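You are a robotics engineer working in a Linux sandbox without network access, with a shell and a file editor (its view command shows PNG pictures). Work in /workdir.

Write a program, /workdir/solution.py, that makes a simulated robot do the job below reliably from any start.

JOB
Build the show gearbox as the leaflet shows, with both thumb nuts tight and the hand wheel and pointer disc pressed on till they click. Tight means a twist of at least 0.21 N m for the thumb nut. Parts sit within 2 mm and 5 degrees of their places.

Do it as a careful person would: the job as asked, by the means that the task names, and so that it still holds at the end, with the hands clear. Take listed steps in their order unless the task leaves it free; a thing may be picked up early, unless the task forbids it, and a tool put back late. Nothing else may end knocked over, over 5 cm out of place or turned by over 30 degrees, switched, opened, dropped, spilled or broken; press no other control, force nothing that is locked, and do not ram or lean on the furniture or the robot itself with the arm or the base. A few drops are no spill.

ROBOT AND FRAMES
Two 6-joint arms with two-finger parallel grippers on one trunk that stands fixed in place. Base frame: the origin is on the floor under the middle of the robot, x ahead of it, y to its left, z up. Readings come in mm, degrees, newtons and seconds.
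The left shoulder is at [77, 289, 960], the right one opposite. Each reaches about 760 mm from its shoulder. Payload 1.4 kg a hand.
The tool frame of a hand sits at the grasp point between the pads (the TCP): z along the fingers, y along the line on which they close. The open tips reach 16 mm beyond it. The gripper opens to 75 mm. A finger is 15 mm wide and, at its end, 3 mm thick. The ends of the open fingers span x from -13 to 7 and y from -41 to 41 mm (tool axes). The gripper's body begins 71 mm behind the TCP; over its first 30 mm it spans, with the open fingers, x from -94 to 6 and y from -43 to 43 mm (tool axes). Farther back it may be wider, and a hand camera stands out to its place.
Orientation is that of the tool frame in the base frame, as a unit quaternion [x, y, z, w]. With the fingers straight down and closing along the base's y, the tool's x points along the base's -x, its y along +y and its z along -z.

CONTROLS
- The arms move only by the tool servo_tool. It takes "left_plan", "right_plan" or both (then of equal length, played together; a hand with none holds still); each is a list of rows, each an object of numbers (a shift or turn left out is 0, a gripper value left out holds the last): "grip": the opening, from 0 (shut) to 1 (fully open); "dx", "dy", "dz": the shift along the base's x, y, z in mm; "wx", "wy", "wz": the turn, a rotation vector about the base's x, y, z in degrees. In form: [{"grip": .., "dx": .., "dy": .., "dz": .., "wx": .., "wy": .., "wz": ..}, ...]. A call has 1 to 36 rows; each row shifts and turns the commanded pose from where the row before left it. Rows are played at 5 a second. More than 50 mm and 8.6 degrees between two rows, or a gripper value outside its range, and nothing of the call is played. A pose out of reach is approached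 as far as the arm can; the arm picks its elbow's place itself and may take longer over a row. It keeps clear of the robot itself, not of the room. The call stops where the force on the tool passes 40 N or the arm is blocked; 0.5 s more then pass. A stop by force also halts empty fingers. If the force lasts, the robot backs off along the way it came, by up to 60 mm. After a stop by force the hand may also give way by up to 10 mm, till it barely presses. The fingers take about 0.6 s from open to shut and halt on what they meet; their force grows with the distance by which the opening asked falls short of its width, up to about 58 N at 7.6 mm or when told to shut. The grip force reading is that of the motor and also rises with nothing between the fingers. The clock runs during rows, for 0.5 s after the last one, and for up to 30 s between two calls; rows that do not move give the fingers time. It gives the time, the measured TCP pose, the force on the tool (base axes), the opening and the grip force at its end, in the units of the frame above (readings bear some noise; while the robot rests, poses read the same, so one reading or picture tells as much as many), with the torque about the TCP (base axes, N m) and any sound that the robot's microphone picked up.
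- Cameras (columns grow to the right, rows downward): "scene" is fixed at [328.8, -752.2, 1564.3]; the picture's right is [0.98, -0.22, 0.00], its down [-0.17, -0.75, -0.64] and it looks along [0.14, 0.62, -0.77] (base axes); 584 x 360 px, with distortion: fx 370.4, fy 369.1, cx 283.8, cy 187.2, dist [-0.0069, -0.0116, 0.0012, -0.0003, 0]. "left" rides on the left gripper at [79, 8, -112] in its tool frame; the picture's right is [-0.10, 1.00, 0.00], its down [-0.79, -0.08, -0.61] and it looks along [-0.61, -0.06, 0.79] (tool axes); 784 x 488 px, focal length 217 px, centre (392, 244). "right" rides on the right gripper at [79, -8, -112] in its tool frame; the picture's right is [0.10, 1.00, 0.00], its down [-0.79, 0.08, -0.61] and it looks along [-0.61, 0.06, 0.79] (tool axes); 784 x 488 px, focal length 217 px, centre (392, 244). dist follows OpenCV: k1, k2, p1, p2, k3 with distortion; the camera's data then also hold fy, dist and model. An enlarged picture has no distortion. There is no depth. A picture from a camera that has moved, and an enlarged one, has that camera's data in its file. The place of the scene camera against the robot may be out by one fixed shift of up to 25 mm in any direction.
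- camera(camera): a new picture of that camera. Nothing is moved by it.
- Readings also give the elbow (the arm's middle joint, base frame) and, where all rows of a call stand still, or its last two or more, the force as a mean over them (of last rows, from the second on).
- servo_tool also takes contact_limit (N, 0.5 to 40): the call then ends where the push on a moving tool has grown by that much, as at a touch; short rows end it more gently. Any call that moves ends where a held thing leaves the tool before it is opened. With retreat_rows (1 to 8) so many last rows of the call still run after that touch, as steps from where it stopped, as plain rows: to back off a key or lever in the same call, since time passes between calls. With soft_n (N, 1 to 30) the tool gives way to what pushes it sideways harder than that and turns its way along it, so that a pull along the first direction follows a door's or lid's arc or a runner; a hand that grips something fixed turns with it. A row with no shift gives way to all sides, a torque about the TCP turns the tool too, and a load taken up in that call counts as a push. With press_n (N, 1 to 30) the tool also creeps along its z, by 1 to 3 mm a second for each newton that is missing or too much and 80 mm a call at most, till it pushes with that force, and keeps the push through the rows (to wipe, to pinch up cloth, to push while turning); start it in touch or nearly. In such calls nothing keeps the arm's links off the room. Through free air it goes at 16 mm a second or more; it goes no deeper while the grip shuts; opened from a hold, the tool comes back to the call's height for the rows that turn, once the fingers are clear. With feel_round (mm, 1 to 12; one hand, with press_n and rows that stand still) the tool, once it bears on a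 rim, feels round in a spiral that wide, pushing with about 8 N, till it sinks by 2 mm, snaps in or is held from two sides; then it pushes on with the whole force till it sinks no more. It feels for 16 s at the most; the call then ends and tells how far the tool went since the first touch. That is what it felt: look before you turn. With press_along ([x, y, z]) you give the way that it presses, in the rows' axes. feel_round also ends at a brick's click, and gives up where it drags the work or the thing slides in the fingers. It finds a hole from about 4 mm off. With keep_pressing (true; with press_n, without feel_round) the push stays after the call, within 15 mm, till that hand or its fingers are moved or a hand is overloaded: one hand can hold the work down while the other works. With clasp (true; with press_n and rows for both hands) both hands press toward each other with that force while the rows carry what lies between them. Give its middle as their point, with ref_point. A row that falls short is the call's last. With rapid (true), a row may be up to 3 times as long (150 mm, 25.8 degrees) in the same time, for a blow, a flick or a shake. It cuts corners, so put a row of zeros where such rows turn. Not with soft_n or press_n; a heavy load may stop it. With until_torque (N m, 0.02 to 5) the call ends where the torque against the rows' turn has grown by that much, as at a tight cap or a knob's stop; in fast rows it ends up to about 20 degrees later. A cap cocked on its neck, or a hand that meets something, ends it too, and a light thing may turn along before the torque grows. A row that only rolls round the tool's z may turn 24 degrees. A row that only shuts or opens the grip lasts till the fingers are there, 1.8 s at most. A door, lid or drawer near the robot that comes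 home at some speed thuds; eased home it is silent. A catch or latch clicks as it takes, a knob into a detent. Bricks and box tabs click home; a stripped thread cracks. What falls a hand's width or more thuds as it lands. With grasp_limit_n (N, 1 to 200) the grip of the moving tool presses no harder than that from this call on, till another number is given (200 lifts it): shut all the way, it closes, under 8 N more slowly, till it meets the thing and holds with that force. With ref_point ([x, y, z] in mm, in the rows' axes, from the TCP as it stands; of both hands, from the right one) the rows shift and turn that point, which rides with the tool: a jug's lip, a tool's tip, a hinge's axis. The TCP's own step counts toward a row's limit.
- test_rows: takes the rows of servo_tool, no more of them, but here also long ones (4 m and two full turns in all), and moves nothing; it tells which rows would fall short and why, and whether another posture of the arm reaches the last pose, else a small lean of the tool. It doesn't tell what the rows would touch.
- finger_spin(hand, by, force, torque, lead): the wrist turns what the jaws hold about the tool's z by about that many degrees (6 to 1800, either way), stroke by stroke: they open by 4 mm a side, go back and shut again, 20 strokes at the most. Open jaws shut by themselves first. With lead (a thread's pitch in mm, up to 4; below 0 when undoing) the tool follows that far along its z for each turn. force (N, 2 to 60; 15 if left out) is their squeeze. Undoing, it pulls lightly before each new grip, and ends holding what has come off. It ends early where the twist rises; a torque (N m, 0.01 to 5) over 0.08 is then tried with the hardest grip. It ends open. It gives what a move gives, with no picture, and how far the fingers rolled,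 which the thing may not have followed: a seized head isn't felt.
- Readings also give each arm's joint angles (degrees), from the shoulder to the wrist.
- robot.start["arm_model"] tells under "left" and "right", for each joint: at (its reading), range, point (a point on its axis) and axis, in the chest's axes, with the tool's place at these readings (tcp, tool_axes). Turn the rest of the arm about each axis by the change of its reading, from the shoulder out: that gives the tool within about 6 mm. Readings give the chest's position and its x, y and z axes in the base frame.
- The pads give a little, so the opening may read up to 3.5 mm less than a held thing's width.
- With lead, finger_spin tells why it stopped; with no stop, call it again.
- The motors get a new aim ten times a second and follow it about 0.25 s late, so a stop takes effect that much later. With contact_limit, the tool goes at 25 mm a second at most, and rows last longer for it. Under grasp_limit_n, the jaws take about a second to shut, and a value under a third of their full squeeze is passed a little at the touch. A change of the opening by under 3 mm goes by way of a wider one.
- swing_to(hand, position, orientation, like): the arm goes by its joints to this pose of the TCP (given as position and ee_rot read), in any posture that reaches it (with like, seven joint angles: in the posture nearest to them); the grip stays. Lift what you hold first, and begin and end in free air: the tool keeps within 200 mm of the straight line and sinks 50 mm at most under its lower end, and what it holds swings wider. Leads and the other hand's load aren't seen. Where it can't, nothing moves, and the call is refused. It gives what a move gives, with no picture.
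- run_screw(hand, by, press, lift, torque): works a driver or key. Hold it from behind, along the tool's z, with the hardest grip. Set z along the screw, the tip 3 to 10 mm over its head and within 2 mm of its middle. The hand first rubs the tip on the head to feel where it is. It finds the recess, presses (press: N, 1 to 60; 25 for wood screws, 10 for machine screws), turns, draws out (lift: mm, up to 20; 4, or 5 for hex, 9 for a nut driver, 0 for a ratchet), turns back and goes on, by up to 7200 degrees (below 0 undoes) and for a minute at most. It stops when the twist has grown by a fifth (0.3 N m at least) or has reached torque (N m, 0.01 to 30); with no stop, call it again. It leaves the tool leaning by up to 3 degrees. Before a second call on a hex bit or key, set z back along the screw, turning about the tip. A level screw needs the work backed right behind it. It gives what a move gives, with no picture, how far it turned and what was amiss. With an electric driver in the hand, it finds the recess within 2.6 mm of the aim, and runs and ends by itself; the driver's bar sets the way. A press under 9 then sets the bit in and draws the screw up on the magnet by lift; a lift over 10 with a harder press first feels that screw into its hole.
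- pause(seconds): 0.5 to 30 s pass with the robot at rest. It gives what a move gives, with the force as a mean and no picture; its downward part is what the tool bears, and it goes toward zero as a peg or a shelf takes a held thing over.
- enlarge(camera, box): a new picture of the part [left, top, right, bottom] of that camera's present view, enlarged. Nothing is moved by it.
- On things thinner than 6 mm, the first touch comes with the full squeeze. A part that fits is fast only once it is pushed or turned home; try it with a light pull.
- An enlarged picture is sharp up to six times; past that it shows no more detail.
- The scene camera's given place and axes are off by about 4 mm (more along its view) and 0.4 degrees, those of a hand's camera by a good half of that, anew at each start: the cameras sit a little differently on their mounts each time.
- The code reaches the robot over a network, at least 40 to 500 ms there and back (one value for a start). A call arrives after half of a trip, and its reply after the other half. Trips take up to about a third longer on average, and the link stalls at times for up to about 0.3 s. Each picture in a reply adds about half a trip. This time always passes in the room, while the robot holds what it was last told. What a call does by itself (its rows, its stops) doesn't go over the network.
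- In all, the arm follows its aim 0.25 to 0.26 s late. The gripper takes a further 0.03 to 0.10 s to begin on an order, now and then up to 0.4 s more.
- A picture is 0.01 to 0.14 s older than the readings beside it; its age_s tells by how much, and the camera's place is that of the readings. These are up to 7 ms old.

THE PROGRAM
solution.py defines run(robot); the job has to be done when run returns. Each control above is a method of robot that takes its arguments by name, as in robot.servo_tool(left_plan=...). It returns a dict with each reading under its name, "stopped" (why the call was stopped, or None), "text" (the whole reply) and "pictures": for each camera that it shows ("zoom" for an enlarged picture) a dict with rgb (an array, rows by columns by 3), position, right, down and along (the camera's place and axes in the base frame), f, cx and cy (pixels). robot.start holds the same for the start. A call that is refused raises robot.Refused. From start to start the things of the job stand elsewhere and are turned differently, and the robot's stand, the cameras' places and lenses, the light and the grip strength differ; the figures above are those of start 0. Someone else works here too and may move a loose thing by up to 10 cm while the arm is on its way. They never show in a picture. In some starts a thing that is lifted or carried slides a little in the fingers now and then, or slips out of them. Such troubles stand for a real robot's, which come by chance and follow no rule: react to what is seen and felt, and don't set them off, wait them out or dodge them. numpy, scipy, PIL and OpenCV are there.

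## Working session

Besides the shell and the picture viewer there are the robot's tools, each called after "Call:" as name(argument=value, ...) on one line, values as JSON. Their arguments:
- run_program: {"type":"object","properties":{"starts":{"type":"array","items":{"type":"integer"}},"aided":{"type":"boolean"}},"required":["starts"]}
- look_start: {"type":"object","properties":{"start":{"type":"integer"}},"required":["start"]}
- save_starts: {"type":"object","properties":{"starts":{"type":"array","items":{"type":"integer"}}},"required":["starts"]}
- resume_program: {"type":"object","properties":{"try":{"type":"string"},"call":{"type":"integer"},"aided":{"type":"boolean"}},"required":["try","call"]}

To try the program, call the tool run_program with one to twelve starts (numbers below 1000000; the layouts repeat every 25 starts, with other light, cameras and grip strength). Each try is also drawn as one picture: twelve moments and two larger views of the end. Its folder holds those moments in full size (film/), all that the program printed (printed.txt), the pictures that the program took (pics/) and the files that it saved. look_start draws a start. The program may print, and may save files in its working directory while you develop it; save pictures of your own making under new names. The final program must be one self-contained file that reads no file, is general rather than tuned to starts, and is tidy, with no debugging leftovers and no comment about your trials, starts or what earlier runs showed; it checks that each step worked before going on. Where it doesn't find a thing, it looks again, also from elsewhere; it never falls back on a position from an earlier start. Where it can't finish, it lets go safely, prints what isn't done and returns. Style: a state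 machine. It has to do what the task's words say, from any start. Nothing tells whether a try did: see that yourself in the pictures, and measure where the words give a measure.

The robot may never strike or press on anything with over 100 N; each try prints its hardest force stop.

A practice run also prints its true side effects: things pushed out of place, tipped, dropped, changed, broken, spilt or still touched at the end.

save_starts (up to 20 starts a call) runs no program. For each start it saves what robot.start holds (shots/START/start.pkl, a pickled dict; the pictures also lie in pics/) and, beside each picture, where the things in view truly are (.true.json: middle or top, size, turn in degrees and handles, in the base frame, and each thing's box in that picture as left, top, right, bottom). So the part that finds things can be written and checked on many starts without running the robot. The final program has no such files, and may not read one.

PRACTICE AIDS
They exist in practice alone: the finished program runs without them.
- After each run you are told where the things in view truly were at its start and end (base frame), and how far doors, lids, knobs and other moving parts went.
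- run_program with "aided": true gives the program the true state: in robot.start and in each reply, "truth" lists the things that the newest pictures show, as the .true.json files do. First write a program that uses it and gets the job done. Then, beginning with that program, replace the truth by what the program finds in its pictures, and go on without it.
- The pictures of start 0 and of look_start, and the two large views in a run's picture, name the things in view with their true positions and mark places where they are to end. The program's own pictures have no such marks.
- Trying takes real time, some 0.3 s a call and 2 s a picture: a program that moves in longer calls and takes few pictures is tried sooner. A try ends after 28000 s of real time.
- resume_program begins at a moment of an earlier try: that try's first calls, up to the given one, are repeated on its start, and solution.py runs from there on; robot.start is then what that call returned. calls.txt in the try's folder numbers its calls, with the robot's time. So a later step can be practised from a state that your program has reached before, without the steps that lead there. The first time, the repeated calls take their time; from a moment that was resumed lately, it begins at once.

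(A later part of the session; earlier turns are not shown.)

Call:
run_program(starts=[140,141,142,143,144,145,147,196,223,188])

```text
start 140: the program ran to its end; ended at 1264 s after 855 calls; force stops 0; side effects: none; picture: runs/027_start140/film.png
truly, at the start (base frame, mm): steel shaft middle [603.0, 149.0, 774.0], turned -111.0 degrees; steel shaft middle [589.0, 112.0, 774.0], turned -111.0 degrees; steel shaft middle [575.0, 75.0, 774.0], turned -111.0 degrees; steel shaft middle [560.0, 37.0, 774.0], turned -111.0 degrees; input pinion middle [627.0, 221.0, 772.0], turned 85.0 degrees; double gear middle [497.0, -329.0, 752.0], turned -103.0 degrees; double gear middle [300.0, 175.0, 752.0], turned -128.0 degrees; output gear middle [426.0, -428.0, 759.0], turned -100.0 degrees; short spacer middle [368.0, 263.0, 746.0], turned 35.0 degrees; short spacer middle [394.0, 194.0, 746.0], turned -141.0 degrees; long spacer middle [431.0, 201.0, 752.0], turned 80.0 degrees; bridge plate middle [285.0, -78.0, 755.0], turned -87.0 degrees; pillar middle [424.0, -256.0, 759.0], turned -9.0 degrees; flanged bush middle [562.0, -106.0, 747.0], turned -36.0 degrees; pillar middle [405.0, -360.0, 759.0], turned -13.0 degrees; flanged bush middle [334.0, -484.0, 747.0], turned 69.0 degrees
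truly, at the end (base frame, mm): steel shaft middle [455.0, -110.0, 774.0], turned -135.0 degrees; steel shaft middle [455.0, -70.0, 774.0], turned -135.0 degrees; input pinion middle [455.0, -29.0, 788.0], turned 49.0 degrees; double gear middle [455.0, -70.0, 768.0], turned -8.0 degrees; double gear middle [455.0, -110.0, 781.0], turned -134.0 degrees; output gear middle [455.0, -151.0, 800.0], turned -68.0 degrees; short spacer middle [455.0, -70.0, 787.0], turned -15.0 degrees; short spacer middle [455.0, -110.0, 762.0], turned 172.0 degrees; long spacer middle [455.0, -150.0, 769.0], turned 66.0 degrees; bridge plate middle [455.0, -90.0, 797.0], turned -90.0 degrees; pillar middle [455.0, 18.0, 775.0], turned 33.0 degrees; flanged bush middle [455.0, -30.0, 801.0], turned -17.0 degrees; pillar middle [455.0, -198.0, 775.0], turned 79.0 degrees; flanged bush middle [455.0, -150.0, 801.0], turned 129.0 degrees; thumb nut middle [455.0, -198.0, 807.0], turned 154.0 degrees; thumb nut middle [455.0, 18.0, 807.0], turned 49.0 degrees
The gearbox is built.

start 141: the program ran to its end; ended at 1462 s after 862 calls; force stops 0; side effects: none; picture: runs/027_start141/film.png
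truly, at the start (base frame, mm): steel shaft middle [561.0, 236.0, 774.0], turned -97.0 degrees; steel shaft middle [556.0, 196.0, 774.0], turned -97.0 degrees; steel shaft middle [551.0, 157.0, 774.0], turned -97.0 degrees; steel shaft middle [546.0, 117.0, 774.0], turned -97.0 degrees; input pinion middle [385.0, 135.0, 772.0], turned 106.0 degrees; double gear middle [430.0, -307.0, 752.0], turned 178.0 degrees; double gear middle [319.0, 218.0, 752.0], turned 68.0 degrees; output gear middle [451.0, -409.0, 759.0], turned -83.0 degrees; short spacer middle [414.0, 264.0, 746.0], turned -27.0 degrees; short spacer middle [644.0, 364.0, 746.0], turned 14.0 degrees; long spacer middle [346.0, 314.0, 752.0], turned 21.0 degrees; bridge plate middle [300.0, -35.0, 755.0], turned -86.0 degrees; pillar middle [545.0, -98.0, 759.0], turned -112.0 degrees; flanged bush middle [332.0, -219.0, 747.0], turned -128.0 degrees; pillar middle [650.0, -252.0, 759.0], turned 126.0 degrees; flanged bush middle [405.0, -229.0, 747.0], turned 138.0 degrees
truly, at the end (base frame, mm): steel shaft middle [455.0, -60.0, 774.0], turned -120.0 degrees; steel shaft middle [455.0, -20.0, 774.0], turned -123.0 degrees; input pinion middle [455.0, 21.0, 788.0], turned 99.0 degrees; double gear middle [455.0, -20.0, 768.0], turned -86.0 degrees; double gear middle [455.0, -59.0, 781.0], turned 63.0 degrees; output gear middle [456.0, -100.0, 800.0], turned -67.0 degrees; short spacer middle [455.0, -20.0, 787.0], turned -14.0 degrees; long spacer middle [455.0, -100.0, 768.0], turned -36.0 degrees; bridge plate middle [455.0, -40.0, 797.0], turned -90.0 degrees; pillar middle [455.0, 68.0, 775.0], turned -106.0 degrees; flanged bush middle [455.0, -99.0, 801.0], turned -84.0 degrees;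 pillar middle [455.0, -148.0, 775.0], turned -161.0 degrees; flanged bush middle [455.0, 21.0, 801.0], turned 167.0 degrees; thumb nut middle [455.0, 68.0, 807.0], turned -169.0 degrees; thumb nut middle [455.0, -148.0, 807.0], turned -22.0 degrees; hand wheel middle [455.0, 21.0, 830.0], turned -90.0 degrees
The gearbox is built.

start 142: the program ran to its end; ended at 1724 s after 945 calls; force stops 0; side effects: none; picture: runs/027_start142/film.png
truly, at the start (base frame, mm): steel shaft middle [477.0, 215.0, 774.0], turned -72.0 degrees; steel shaft middle [489.0, 177.0, 774.0], turned -72.0 degrees; steel shaft middle [502.0, 139.0, 774.0], turned -72.0 degrees; steel shaft middle [514.0, 101.0, 774.0], turned -72.0 degrees; input pinion middle [591.0, 192.0, 772.0], turned 13.0 degrees; double gear middle [554.0, -344.0, 752.0], turned -178.0 degrees; double gear middle [384.0, 166.0, 752.0], turned 172.0 degrees; output gear middle [381.0, -416.0, 759.0], turned 135.0 degrees; short spacer middle [312.0, 179.0, 746.0], turned -69.0 degrees; short spacer middle [386.0, 89.0, 746.0], turned 2.0 degrees; long spacer middle [526.0, 297.0, 752.0], turned 153.0 degrees; bridge plate middle [315.0, -97.0, 755.0], turned -88.0 degrees; pillar middle [307.0, -413.0, 759.0], turned -89.0 degrees; flanged bush middle [535.0, -102.0, 747.0], turned -89.0 degrees; pillar middle [266.0, -256.0, 759.0], turned -87.0 degrees; flanged bush middle [484.0, -509.0, 747.0], turned 147.0 degrees
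truly, at the end (base frame, mm): steel shaft middle [455.0, -110.0, 774.0], turned -102.0 degrees; steel shaft middle [455.0, -70.0, 774.0], turned -101.0 degrees; input pinion middle [455.0, -30.0, 788.0], turned -15.0 degrees; double gear middle [455.0, -70.0, 768.0], turned -78.0 degrees; double gear middle [455.0, -110.0, 781.0], turned 128.0 degrees; output gear middle [455.0, -150.0, 800.0], turned 173.0 degrees; short spacer middle [455.0, -70.0, 787.0], turned -98.0 degrees; long spacer middle [455.0, -150.0, 768.0], turned 121.0 degrees; bridge plate middle [455.0, -90.0, 797.0], turned -90.0 degrees; pillar middle [455.0, 18.0, 775.0], turned -11.0 degrees; flanged bush middle [455.0, -30.0, 801.0], turned -73.0 degrees; pillar middle [454.0, -198.0, 775.0], turned -59.0 degrees; flanged bush middle [455.0, -150.0, 801.0], turned -166.0 degrees; thumb nut middle [455.0, -198.0, 807.0], turned 138.0 degrees; thumb nut middle [455.0, 18.0, 807.0], turned 124.0 degrees; hand wheel middle [455.0, -30.0, 830.0], turned 149.0 degrees
yellow double gear: not where it was
The gearbox is built.

start 143: the program ran to its end; ended at 1577 s after 876 calls; force stops 0; side effects: none; picture: runs/027_start143/film.png
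truly, at the start (base frame, mm): steel shaft middle [596.0, 336.0, 774.0], turned -111.0 degrees; steel shaft middle [582.0, 299.0, 774.0], turned -111.0 degrees; steel shaft middle [568.0, 261.0, 774.0], turned -111.0 degrees; steel shaft middle [553.0, 224.0, 774.0], turned -111.0 degrees; input pinion middle [424.0, 285.0, 772.0], turned 59.0 degrees; double gear middle [668.0, -265.0, 752.0], turned 8.0 degrees; double gear middle [347.0, 303.0, 752.0], turned -131.0 degrees; output gear middle [556.0, -305.0, 759.0], turned 15.0 degrees; short spacer middle [605.0, 91.0, 746.0], turned -75.0 degrees; short spacer middle [285.0, 119.0, 746.0], turned -133.0 degrees; long spacer middle [527.0, 171.0, 752.0], turned 177.0 degrees; bridge plate middle [304.0, -97.0, 755.0], turned -81.0 degrees; pillar middle [379.0, -410.0, 759.0], turned -153.0 degrees; pillar middle [413.0, -299.0, 759.0], turned -45.0 degrees; flanged bush middle [553.0, -207.0, 747.0], turned -12.0 degrees; thumb nut middle [584.0, 27.0, 747.0], turned 39.0 degrees
truly, at the end (base frame, mm): steel shaft middle [455.0, -10.0, 774.0], turned -149.0 degrees; steel shaft middle [455.0, 30.0, 774.0], turned -135.0 degrees; input pinion middle [455.0, 70.0, 788.0], turned 36.0 degrees; double gear middle [455.0, 30.0, 768.0], turned 65.0 degrees; double gear middle [455.0, -10.0, 781.0], turned -169.0 degrees; output gear middle [456.0, -49.0, 800.0], turned 4.0 degrees; short spacer middle [455.0, 30.0, 787.0], turned -136.0 degrees; long spacer middle [455.0, -50.0, 768.0], turned 148.0 degrees; bridge plate middle [455.0, 10.0, 797.0], turned -90.0 degrees; pillar middle [455.0, 118.0, 775.0], turned -77.0 degrees; flanged bush middle [455.0, -50.0, 801.0], turned 156.0 degrees; pillar middle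 [455.0, -98.0, 775.0], turned 30.0 degrees; flanged bush middle [455.0, 70.0, 801.0], turned 20.0 degrees; thumb nut middle [455.0, 118.0, 807.0], turned -5.0 degrees; thumb nut middle [455.0, -98.0, 807.0], turned -106.0 degrees; hand wheel middle [455.0, 70.0, 830.0], turned -150.0 degrees
bush: it doesn't go in
The gearbox is built.

start 144: the program ran to its end; ended at 1449 s after 897 calls; force stops 0; side effects: none; picture: runs/027_start144/film.png
truly, at the start (base frame, mm): steel shaft middle [540.0, 120.0, 774.0], turned -85.0 degrees; steel shaft middle [544.0, 80.0, 774.0], turned -85.0 degrees; steel shaft middle [547.0, 41.0, 774.0], turned -85.0 degrees; steel shaft middle [551.0, 1.0, 774.0], turned -85.0 degrees; input pinion middle [270.0, 165.0, 772.0], turned -127.0 degrees; double gear middle [468.0, -367.0, 752.0], turned 172.0 degrees; double gear middle [392.0, 112.0, 752.0], turned -124.0 degrees; output gear middle [612.0, -568.0, 759.0], turned -93.0 degrees; short spacer middle [492.0, 121.0, 746.0], turned 88.0 degrees; short spacer middle [597.0, 229.0, 746.0], turned 55.0 degrees; long spacer middle [596.0, -133.0, 752.0], turned 61.0 degrees; bridge plate middle [297.0, -120.0, 755.0], turned -77.0 degrees; pillar middle [306.0, -306.0, 759.0], turned -38.0 degrees; flanged bush middle [589.0, -196.0, 747.0], turned 160.0 degrees; pillar middle [594.0, -360.0, 759.0], turned 144.0 degrees; flanged bush middle [480.0, -445.0, 747.0], turned -156.0 degrees
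truly, at the end (base frame, mm): steel shaft middle [455.0, -200.0, 774.0], turned -100.0 degrees; steel shaft middle [454.0, -160.0, 774.0], turned -102.0 degrees; steel shaft middle [454.0, -120.0, 774.0], turned -86.0 degrees; input pinion middle [454.0, -80.0, 788.0], turned -161.0 degrees; double gear middle [454.0, -120.0, 768.0], turned -104.0 degrees; double gear middle [454.0, -160.0, 781.0], turned -151.0 degrees; output gear middle [455.0, -200.0, 800.0], turned -56.0 degrees; short spacer middle [454.0, -120.0, 787.0], turned 42.0 degrees; long spacer middle [455.0, -200.0, 768.0], turned 62.0 degrees; bridge plate middle [454.0, -140.0, 797.0], turned -90.0 degrees; pillar middle [455.0, -248.0, 775.0], turned 53.0 degrees; flanged bush middle [455.0, -200.0, 801.0], turned 157.0 degrees; pillar middle [454.0, -32.0, 775.0], turned 170.0 degrees; flanged bush middle [454.0, -80.0, 801.0], turned -112.0 degrees; thumb nut middle [454.0, -32.0, 807.0], turned 85.0 degrees; thumb nut middle [455.0, -248.0, 807.0], turned -118.0 degrees
The gearbox is built.

start 145: the program ran to its end; ended at 1552 s after 916 calls; force stops 0; side effects: none; picture: runs/027_start145/film.png
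truly, at the start (base frame, mm): steel shaft middle [585.0, 179.0, 774.0], turned -110.0 degrees; steel shaft middle [571.0, 141.0, 774.0], turned -110.0 degrees; steel shaft middle [558.0, 104.0, 774.0], turned -110.0 degrees; steel shaft middle [544.0, 66.0, 774.0], turned -110.0 degrees; input pinion middle [545.0, 247.0, 772.0], turned -179.0 degrees; double gear middle [449.0, -369.0, 752.0], turned -163.0 degrees; double gear middle [587.0, -100.0, 752.0], turned 40.0 degrees; output gear middle [347.0, -458.0, 759.0], turned 21.0 degrees; short spacer middle [674.0, 120.0, 746.0], turned 145.0 degrees; short spacer middle [288.0, -45.0, 746.0], turned -125.0 degrees; long spacer middle [343.0, 85.0, 752.0], turned -93.0 degrees; bridge plate middle [354.0, -217.0, 755.0], turned -96.0 degrees; pillar middle [254.0, -111.0, 759.0], turned -76.0 degrees; flanged bush middle [644.0, -424.0, 747.0], turned -41.0 degrees; pillar middle [557.0, -224.0, 759.0], turned -107.0 degrees; flanged bush middle [450.0, -499.0, 747.0], turned 130.0 degrees
truly, at the end (base frame, mm): steel shaft middle [454.0, -120.0, 774.0], turned -147.0 degrees; steel shaft middle [454.0, -160.0, 774.0], turned -134.0 degrees; input pinion middle [454.0, -80.0, 788.0], turned 148.0 degrees; double gear middle [454.0, -120.0, 768.0], turned -77.0 degrees; double gear middle [455.0, -160.0, 781.0], turned 41.0 degrees; output gear middle [455.0, -200.0, 800.0], turned 64.0 degrees; short spacer middle [454.0, -120.0, 787.0], turned 143.0 degrees; long spacer middle [455.0, -200.0, 769.0], turned -122.0 degrees; bridge plate middle [454.0, -140.0, 797.0], turned -90.0 degrees; pillar middle [454.0, -248.0, 775.0], turned -68.0 degrees; flanged bush middle [455.0, -200.0, 801.0], turned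 -12.0 degrees; pillar middle [454.0, -32.0, 775.0], turned -92.0 degrees; flanged bush middle [454.0, -80.0, 801.0], turned -172.0 degrees; thumb nut middle [454.0, -32.0, 807.0], turned -81.0 degrees; thumb nut middle [454.0, -248.0, 807.0], turned 108.0 degrees; hand wheel middle [454.0, -80.0, 830.0], turned 45.0 degrees
long spacer: not where it was
yellow double gear: it doesn't go in
The gearbox is built.

start 147: the program ran to its end; ended at 1324 s after 906 calls; force stops 0; side effects: none; picture: runs/027_start147/film.png
truly, at the start (base frame, mm): steel shaft middle [510.0, 204.0, 774.0], turned -127.0 degrees; steel shaft middle [486.0, 172.0, 774.0], turned -127.0 degrees; steel shaft middle [462.0, 140.0, 774.0], turned -127.0 degrees; steel shaft middle [437.0, 108.0, 774.0], turned -127.0 degrees; input pinion middle [683.0, 159.0, 772.0], turned -27.0 degrees; double gear middle [615.0, -109.0, 752.0], turned 96.0 degrees; double gear middle [350.0, 104.0, 752.0], turned -16.0 degrees; output gear middle [366.0, -336.0, 759.0], turned -93.0 degrees; short spacer middle [596.0, 67.0, 746.0], turned -169.0 degrees; short spacer middle [638.0, 317.0, 746.0], turned -116.0 degrees; long spacer middle [364.0, 292.0, 752.0], turned 135.0 degrees; bridge plate middle [344.0, -98.0, 755.0], turned -99.0 degrees; pillar middle [269.0, -192.0, 759.0], turned 173.0 degrees; flanged bush middle [587.0, -178.0, 747.0], turned 141.0 degrees; pillar middle [307.0, -499.0, 759.0], turned 17.0 degrees; flanged bush middle [651.0, -438.0, 747.0], turned 166.0 degrees
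truly, at the end (base frame, mm): steel shaft middle [454.0, -110.0, 774.0], turned -168.0 degrees; steel shaft middle [455.0, -70.0, 774.0], turned -147.0 degrees; input pinion middle [455.0, -30.0, 788.0], turned -49.0 degrees; double gear middle [455.0, -70.0, 768.0], turned 147.0 degrees; double gear middle [454.0, -110.0, 781.0], turned -62.0 degrees; output gear middle [454.0, -150.0, 800.0], turned -53.0 degrees; long spacer middle [454.0, -150.0, 768.0], turned 101.0 degrees; bridge plate middle [455.0, -90.0, 797.0], turned -90.0 degrees; pillar middle [455.0, -198.0, 775.0], turned -162.0 degrees; flanged bush middle [455.0, -30.0, 801.0], turned 159.0 degrees; pillar middle [455.0, 18.0, 775.0], turned 122.0 degrees; flanged bush middle [454.0, -150.0, 801.0], turned -165.0 degrees; thumb nut middle [454.0, -198.0, 807.0], turned -125.0 degrees; thumb nut middle [455.0, 18.0, 807.0], turned 70.0 degrees; hand wheel middle [455.0, -30.0, 830.0], turned 89.0 degrees; pointer disc middle [454.0, -150.0, 819.0], turned -84.0 degrees
The gearbox is built.

start 196: the program ran to its end; ended at 1259 s after 836 calls; force stops 0; side effects: none; picture: runs/027_start196/film.png
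truly, at the start (base frame, mm): steel shaft middle [513.0, -3.0, 774.0], turned -88.0 degrees; steel shaft middle [515.0, -43.0, 774.0], turned -88.0 degrees; steel shaft middle [517.0, -83.0, 774.0], turned -88.0 degrees; steel shaft middle [518.0, -123.0, 774.0], turned -88.0 degrees; input pinion middle [581.0, -175.0, 772.0], turned -59.0 degrees; double gear middle [252.0, -636.0, 752.0], turned 55.0 degrees; double gear middle [265.0, -22.0, 752.0], turned -86.0 degrees; output gear middle [418.0, -602.0, 759.0], turned 159.0 degrees; short spacer middle [462.0, 109.0, 746.0], turned 1.0 degrees; short spacer middle [375.0, 91.0, 746.0], turned 0.0 degrees; long spacer middle [459.0, -15.0, 752.0], turned -13.0 degrees; bridge plate middle [245.0, -285.0, 755.0], turned -89.0 degrees; pillar middle [215.0, -458.0, 759.0], turned 85.0 degrees; flanged bush middle [567.0, -466.0, 747.0], turned 49.0 degrees; pillar middle [381.0, -424.0, 759.0], turned -29.0 degrees; flanged bush middle [568.0, -354.0, 747.0], turned -170.0 degrees
truly, at the end (base frame, mm): steel shaft middle [405.0, -260.0, 774.0], turned -105.0 degrees; input pinion middle [405.0, -180.0, 788.0], turned -50.0 degrees; double gear middle [405.0, -220.0, 768.0], turned -163.0 degrees; double gear middle [405.0, -260.0, 781.0], turned -136.0 degrees; output gear middle [406.0, -300.0, 800.0], turned -151.0 degrees; long spacer middle [405.0, -300.0, 768.0], turned -46.0 degrees; bridge plate middle [405.0, -240.0, 797.0], turned -90.0 degrees; pillar middle [405.0, -348.0, 775.0], turned 104.0 degrees; flanged bush middle [405.0, -180.0, 801.0], turned 98.0 degrees; pillar middle [405.0, -132.0, 775.0], turned 18.0 degrees; flanged bush middle [406.0, -300.0, 801.0], turned -170.0 degrees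; thumb nut middle [405.0, -348.0, 807.0], turned 11.0 degrees; thumb nut middle [405.0, -132.0, 807.0], turned -17.0 degrees; hand wheel middle [405.0, -180.0, 830.0], turned 165.0 degrees; pointer disc middle [406.0, -300.0, 819.0], turned 56.0 degrees; locating pin middle [280.0, 470.0, 766.0], turned -90.0 degrees
The gearbox is built.

start 223: the program ran to its end; ended at 1690 s after 1101 calls; force stops 0; side effects: none; picture: runs/027_start223/film.png
truly, at the start (base frame, mm): steel shaft middle [482.0, 104.0, 774.0], turned -54.0 degrees; steel shaft middle [505.0, 71.0, 774.0], turned -54.0 degrees; steel shaft middle [529.0, 39.0, 774.0], turned -54.0 degrees; steel shaft middle [553.0, 7.0, 774.0], turned -54.0 degrees; input pinion middle [758.0, -180.0, 772.0], turned -96.0 degrees; double gear middle [736.0, -536.0, 752.0], turned 131.0 degrees; double gear middle [435.0, 230.0, 752.0], turned 125.0 degrees; output gear middle [498.0, -472.0, 759.0], turned -170.0 degrees; short spacer middle [545.0, 197.0, 746.0], turned -115.0 degrees; short spacer middle [367.0, -153.0, 746.0], turned 158.0 degrees; long spacer middle [745.0, 95.0, 752.0], turned -105.0 degrees; bridge plate middle [463.0, -231.0, 755.0], turned -88.0 degrees; pillar middle [368.0, -329.0, 759.0], turned 159.0 degrees; flanged bush middle [425.0, -474.0, 747.0], turned -24.0 degrees; pillar middle [395.0, -101.0, 759.0], turned -144.0 degrees; flanged bush middle [578.0, -513.0, 747.0], turned 84.0 degrees
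truly, at the end (base frame, mm): steel shaft middle [554.0, -210.0, 774.0], turned -95.0 degrees; steel shaft middle [554.0, -170.0, 774.0], turned -79.0 degrees; input pinion middle [554.0, -130.0, 788.0], turned -83.0 degrees; double gear middle [554.0, -170.0, 768.0], turned -128.0 degrees; double gear middle [555.0, -210.0, 781.0], turned 86.0 degrees; output gear middle [555.0, -250.0, 800.0], turned -165.0 degrees; short spacer middle [554.0, -210.0, 762.0], turned -172.0 degrees; short spacer middle [554.0, -170.0, 787.0], turned 180.0 degrees; long spacer middle [554.0, -250.0, 768.0], turned -107.0 degrees; bridge plate middle [554.0, -190.0, 797.0], turned -90.0 degrees; pillar middle [554.0, -82.0, 775.0], turned -170.0 degrees; flanged bush middle [555.0, -130.0, 801.0], turned 19.0 degrees; pillar middle [554.0, -298.0, 775.0], turned 109.0 degrees; flanged bush middle [555.0, -250.0, 801.0], turned 130.0 degrees; thumb nut middle [554.0, -82.0, 807.0], turned 39.0 degrees; thumb nut middle [554.0, -298.0, 807.0], turned -46.0 degrees
short spacer: not where it was
The gearbox is built.

start 188: the program ran to its end; ended at 1255 s after 846 calls; force stops 0; side effects: none; picture: runs/027_start188/film.png
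truly, at the start (base frame, mm): steel shaft middle [435.0, 309.0, 774.0], turned -92.0 degrees; steel shaft middle [434.0, 269.0, 774.0], turned -92.0 degrees; steel shaft middle [432.0, 229.0, 774.0], turned -92.0 degrees; steel shaft middle [431.0, 189.0, 774.0], turned -92.0 degrees; input pinion middle [336.0, 288.0, 772.0], turned -35.0 degrees; double gear middle [431.0, -253.0, 752.0], turned 144.0 degrees; double gear middle [525.0, -51.0, 752.0], turned -145.0 degrees; output gear middle [318.0, -285.0, 759.0], turned 57.0 degrees; short spacer middle [323.0, 166.0, 746.0], turned 10.0 degrees; short spacer middle [254.0, 374.0, 746.0], turned 18.0 degrees; long spacer middle [272.0, 315.0, 752.0], turned -46.0 degrees; bridge plate middle [243.0, -21.0, 755.0], turned -78.0 degrees; pillar middle [589.0, -368.0, 759.0], turned 120.0 degrees; flanged bush middle [324.0, -6.0, 747.0], turned 120.0 degrees; pillar middle [308.0, -391.0, 759.0], turned 46.0 degrees; flanged bush middle [256.0, -389.0, 747.0], turned 25.0 degrees
truly, at the end (base frame, mm): steel shaft middle [405.0, -60.0, 774.0], turned -133.0 degrees; steel shaft middle [405.0, -20.0, 774.0], turned -123.0 degrees; input pinion middle [405.0, 20.0, 788.0], turned -80.0 degrees; double gear middle [404.0, -20.0, 768.0], turned -147.0 degrees; double gear middle [405.0, -60.0, 781.0], turned -128.0 degrees; output gear middle [405.0, -100.0, 800.0], turned 85.0 degrees; long spacer middle [405.0, -100.0, 768.0], turned -89.0 degrees; bridge plate middle [405.0, -40.0, 797.0], turned -90.0 degrees; pillar middle [404.0, -148.0, 775.0], turned -152.0 degrees; flanged bush middle [405.0, 20.0, 801.0], turned 134.0 degrees; pillar middle [405.0, 68.0, 775.0], turned 146.0 degrees; flanged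 bush middle [405.0, -100.0, 801.0], turned 85.0 degrees; thumb nut middle [404.0, -148.0, 807.0], turned 8.0 degrees; thumb nut middle [405.0, 68.0, 807.0], turned -68.0 degrees; hand wheel middle [405.0, 20.0, 830.0], turned -105.0 degrees; pointer disc middle [405.0, -100.0, 819.0], turned -144.0 degrees
The gearbox is built.
```

```bash
cd /workdir && python3 - <<'EOF'
import cv2, numpy as np
S=[140,141,142,143,144,145,147,196,223,188]
T=[]
for s in S:
    im=cv2.imread(f'runs/027_start{s}/film.png'); h,w=im.shape[:2]
    row=[]
    for half in (im[600:,:640],im[600:,640:]):
        m=(half[...,0]>200)&(half[...,2]>200)&(half[...,1]<80)
        ys,xs=np.nonzero(m)
        cx,cy=(int(np.median(xs)),int(np.median(ys))) if len(xs) else (320,200)
        x0=int(np.clip(cx-220,0,200)); y0=int(np.clip(cy-90,0,half.shape[0]-180))
        row.append(half[y0:y0+180,x0:x0+440])
    r=np.hstack(row).copy(); cv2.putText(r,str(s),(5,18),0,0.6,(0,0,255),2); T.append(r)
for k in range(2):
    cv2.imwrite(f'view/end{k}.png',cv2.resize(np.vstack(T[5*k:5*k+5]),None,fx=1.6,fy=1.6,interpolation=cv2.INTER_CUBIC))
EOF
```

```text
(no output)
```

View /workdir/view/end0.png

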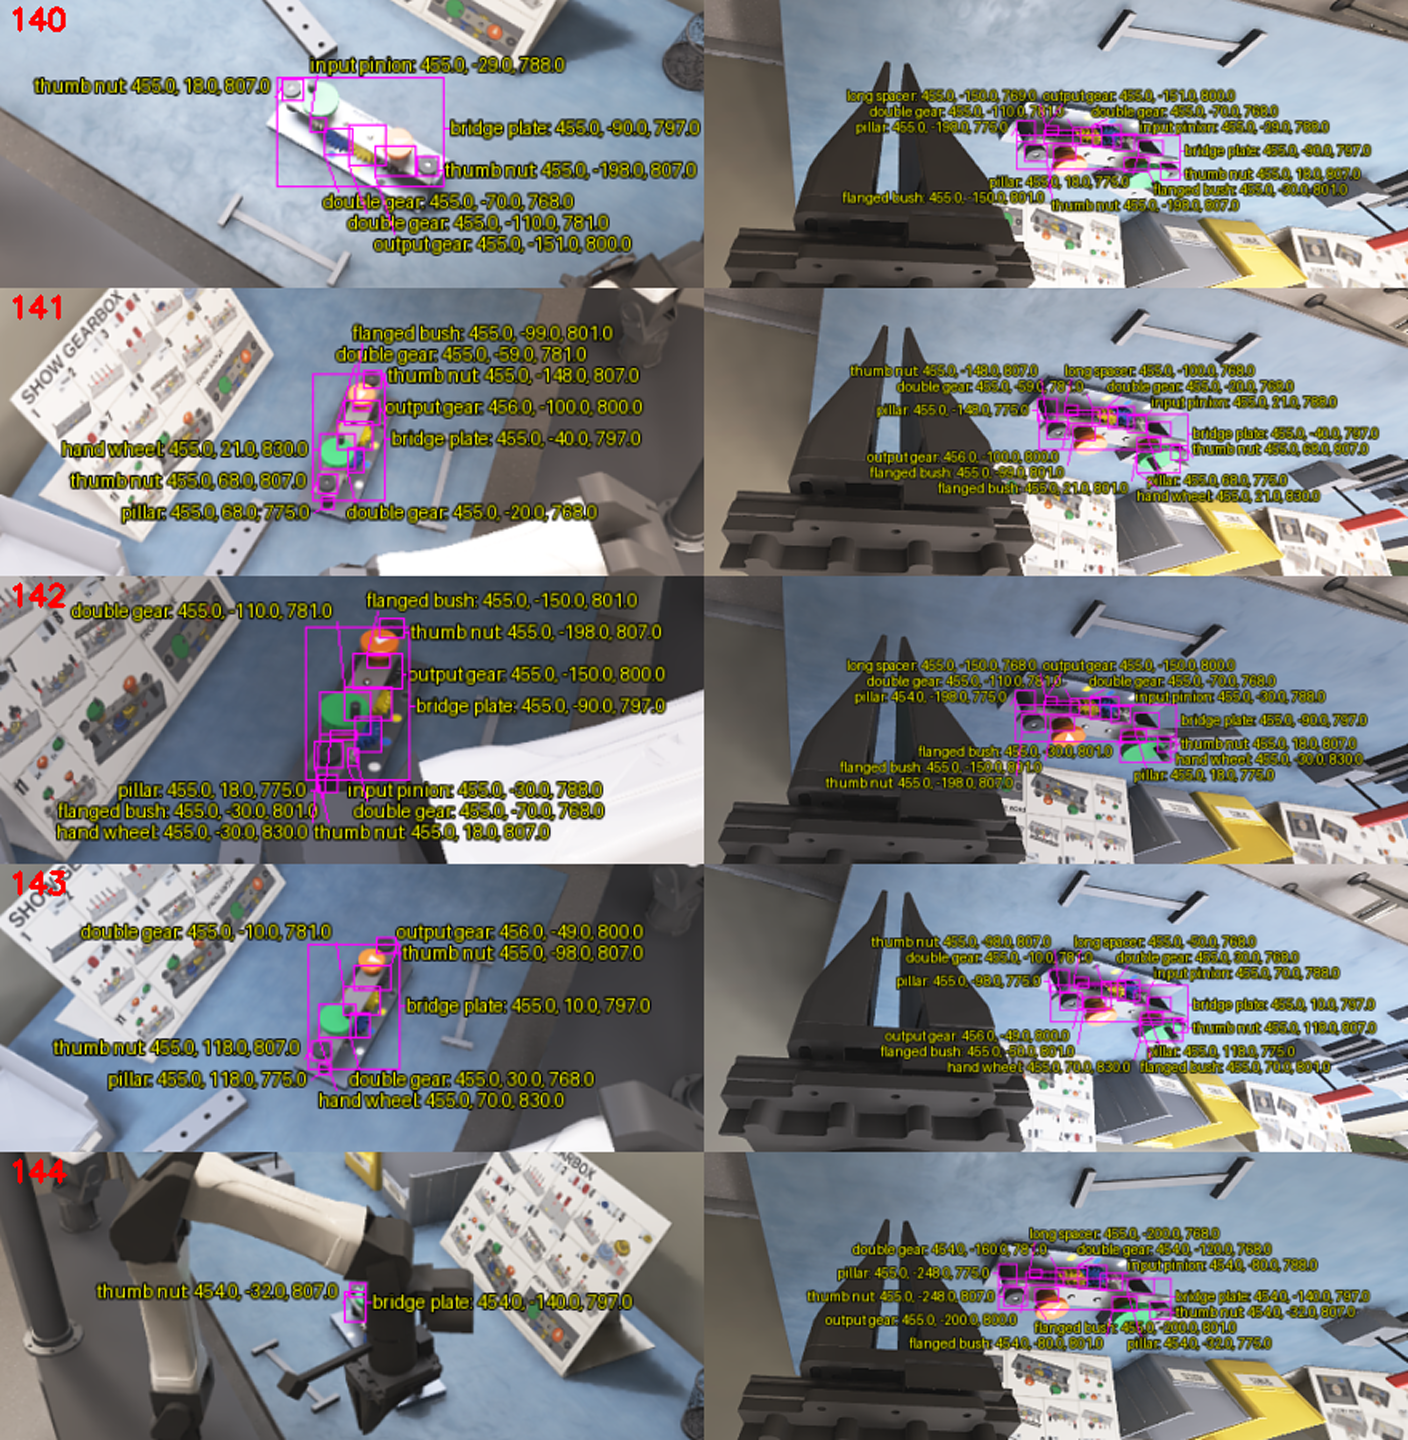

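View /workdir/view/end1.png

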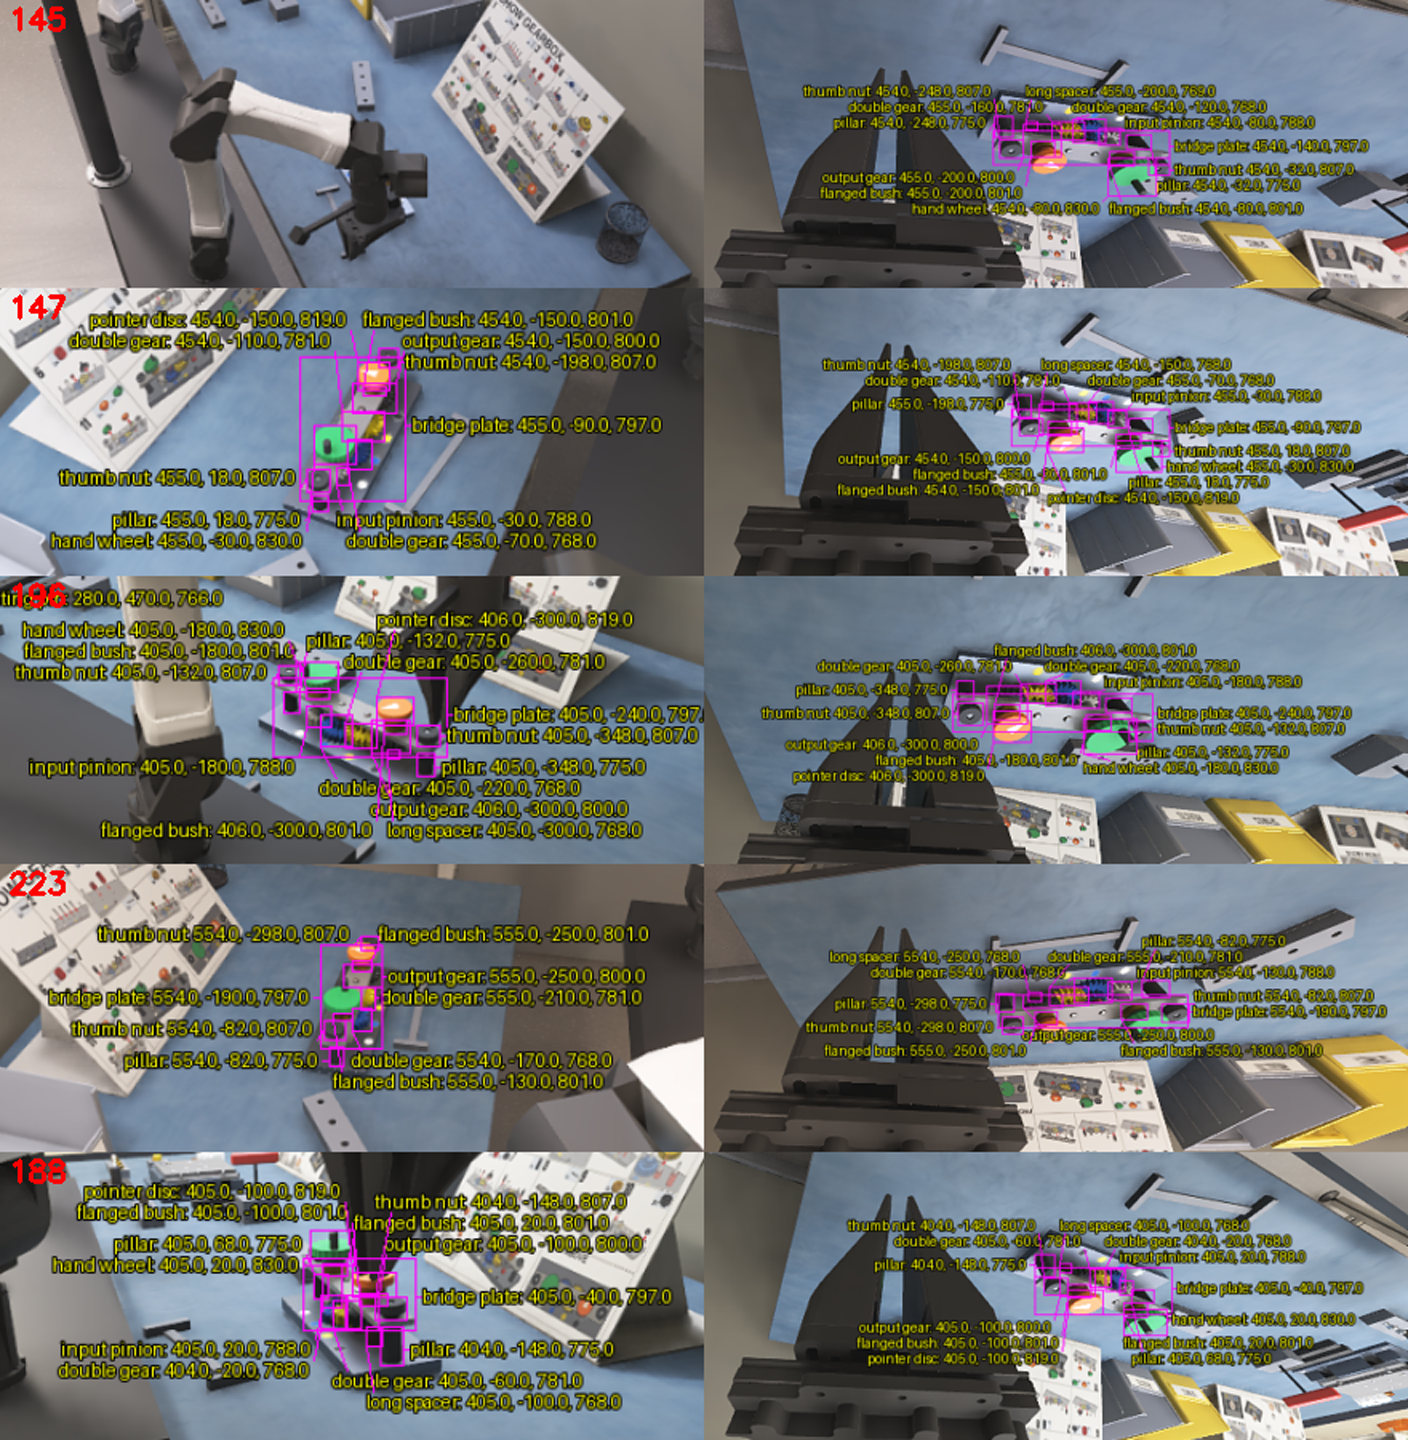

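```bash
cd /workdir; md5sum solution.py cache/final_027.py; for d in runs/026_start*; do grep -B1 -E "register" $d/notes.txt | grep " twist " | awk '{printf "%s(limit %s) ", $4, $5}'; done; echo; grep -h " stroke " runs/026_start*/notes.txt | awk '{print $5}' | sort -n | awk '{a[NR]=$1} END{print "free-running twist min/median/max", a[1], a[int(NR/2)], a[NR]}'
```

```text
f16b4867d28d398a9e58713086918a47  solution.py
f16b4867d28d398a9e58713086918a47  cache/final_027.py

free-running twist min/median/max -0.04 0.06 0.26
```

```bash
cd /workdir && python3 - <<'EOF'
import re,glob,numpy as np
R=[]
for f in sorted(glob.glob('runs/026_start*/notes.txt')):
    last=None;drag=[]
    for l in open(f):
        t=re.sub(r'^\[\d+ \d+s\] +','',l).split()
        if not t: continue
        if t[0]=='strokes': drag=[];last=None
        if t[0]=='stroke': drag.append(float(t[2]))
        if t[0]=='twist': last=float(t[1])
        if t[0]=='verify' and last is not None: R.append((last,np.median(drag)));last=None
R=np.array(R); print(len(R),'nuts; final twist',R[:,0].min(),R[:,0].max(),'net of wrist friction',(R[:,0]-R[:,1]).min().round(2),(R[:,0]-R[:,1]).max().round(2))
EOF
cat runs/027_start*/printed.txt | sort | uniq -c; tail -12 solution.py
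```

```text
20 nuts; final twist 0.41 0.51 net of wrist friction 0.36 0.44
     10 The gearbox is built.
      1 bush: it doesn't go in
      1 long spacer: not where it was
      1 short spacer: not where it was
      1 yellow double gear: it doesn't go in
      1 yellow double gear: not where it was
        left = ", ".join(f"{step.action} the {step.kind.name}" for step in self.steps)
        print(f"Not done: {left}." if left else "The gearbox is built.")


def run(robot):
    builder = Builder(robot)
    state = builder.survey
    while state:
        try:
            state = state()
        except (robot.Refused, ValueError) as error:
            state = builder.fault(error)
```

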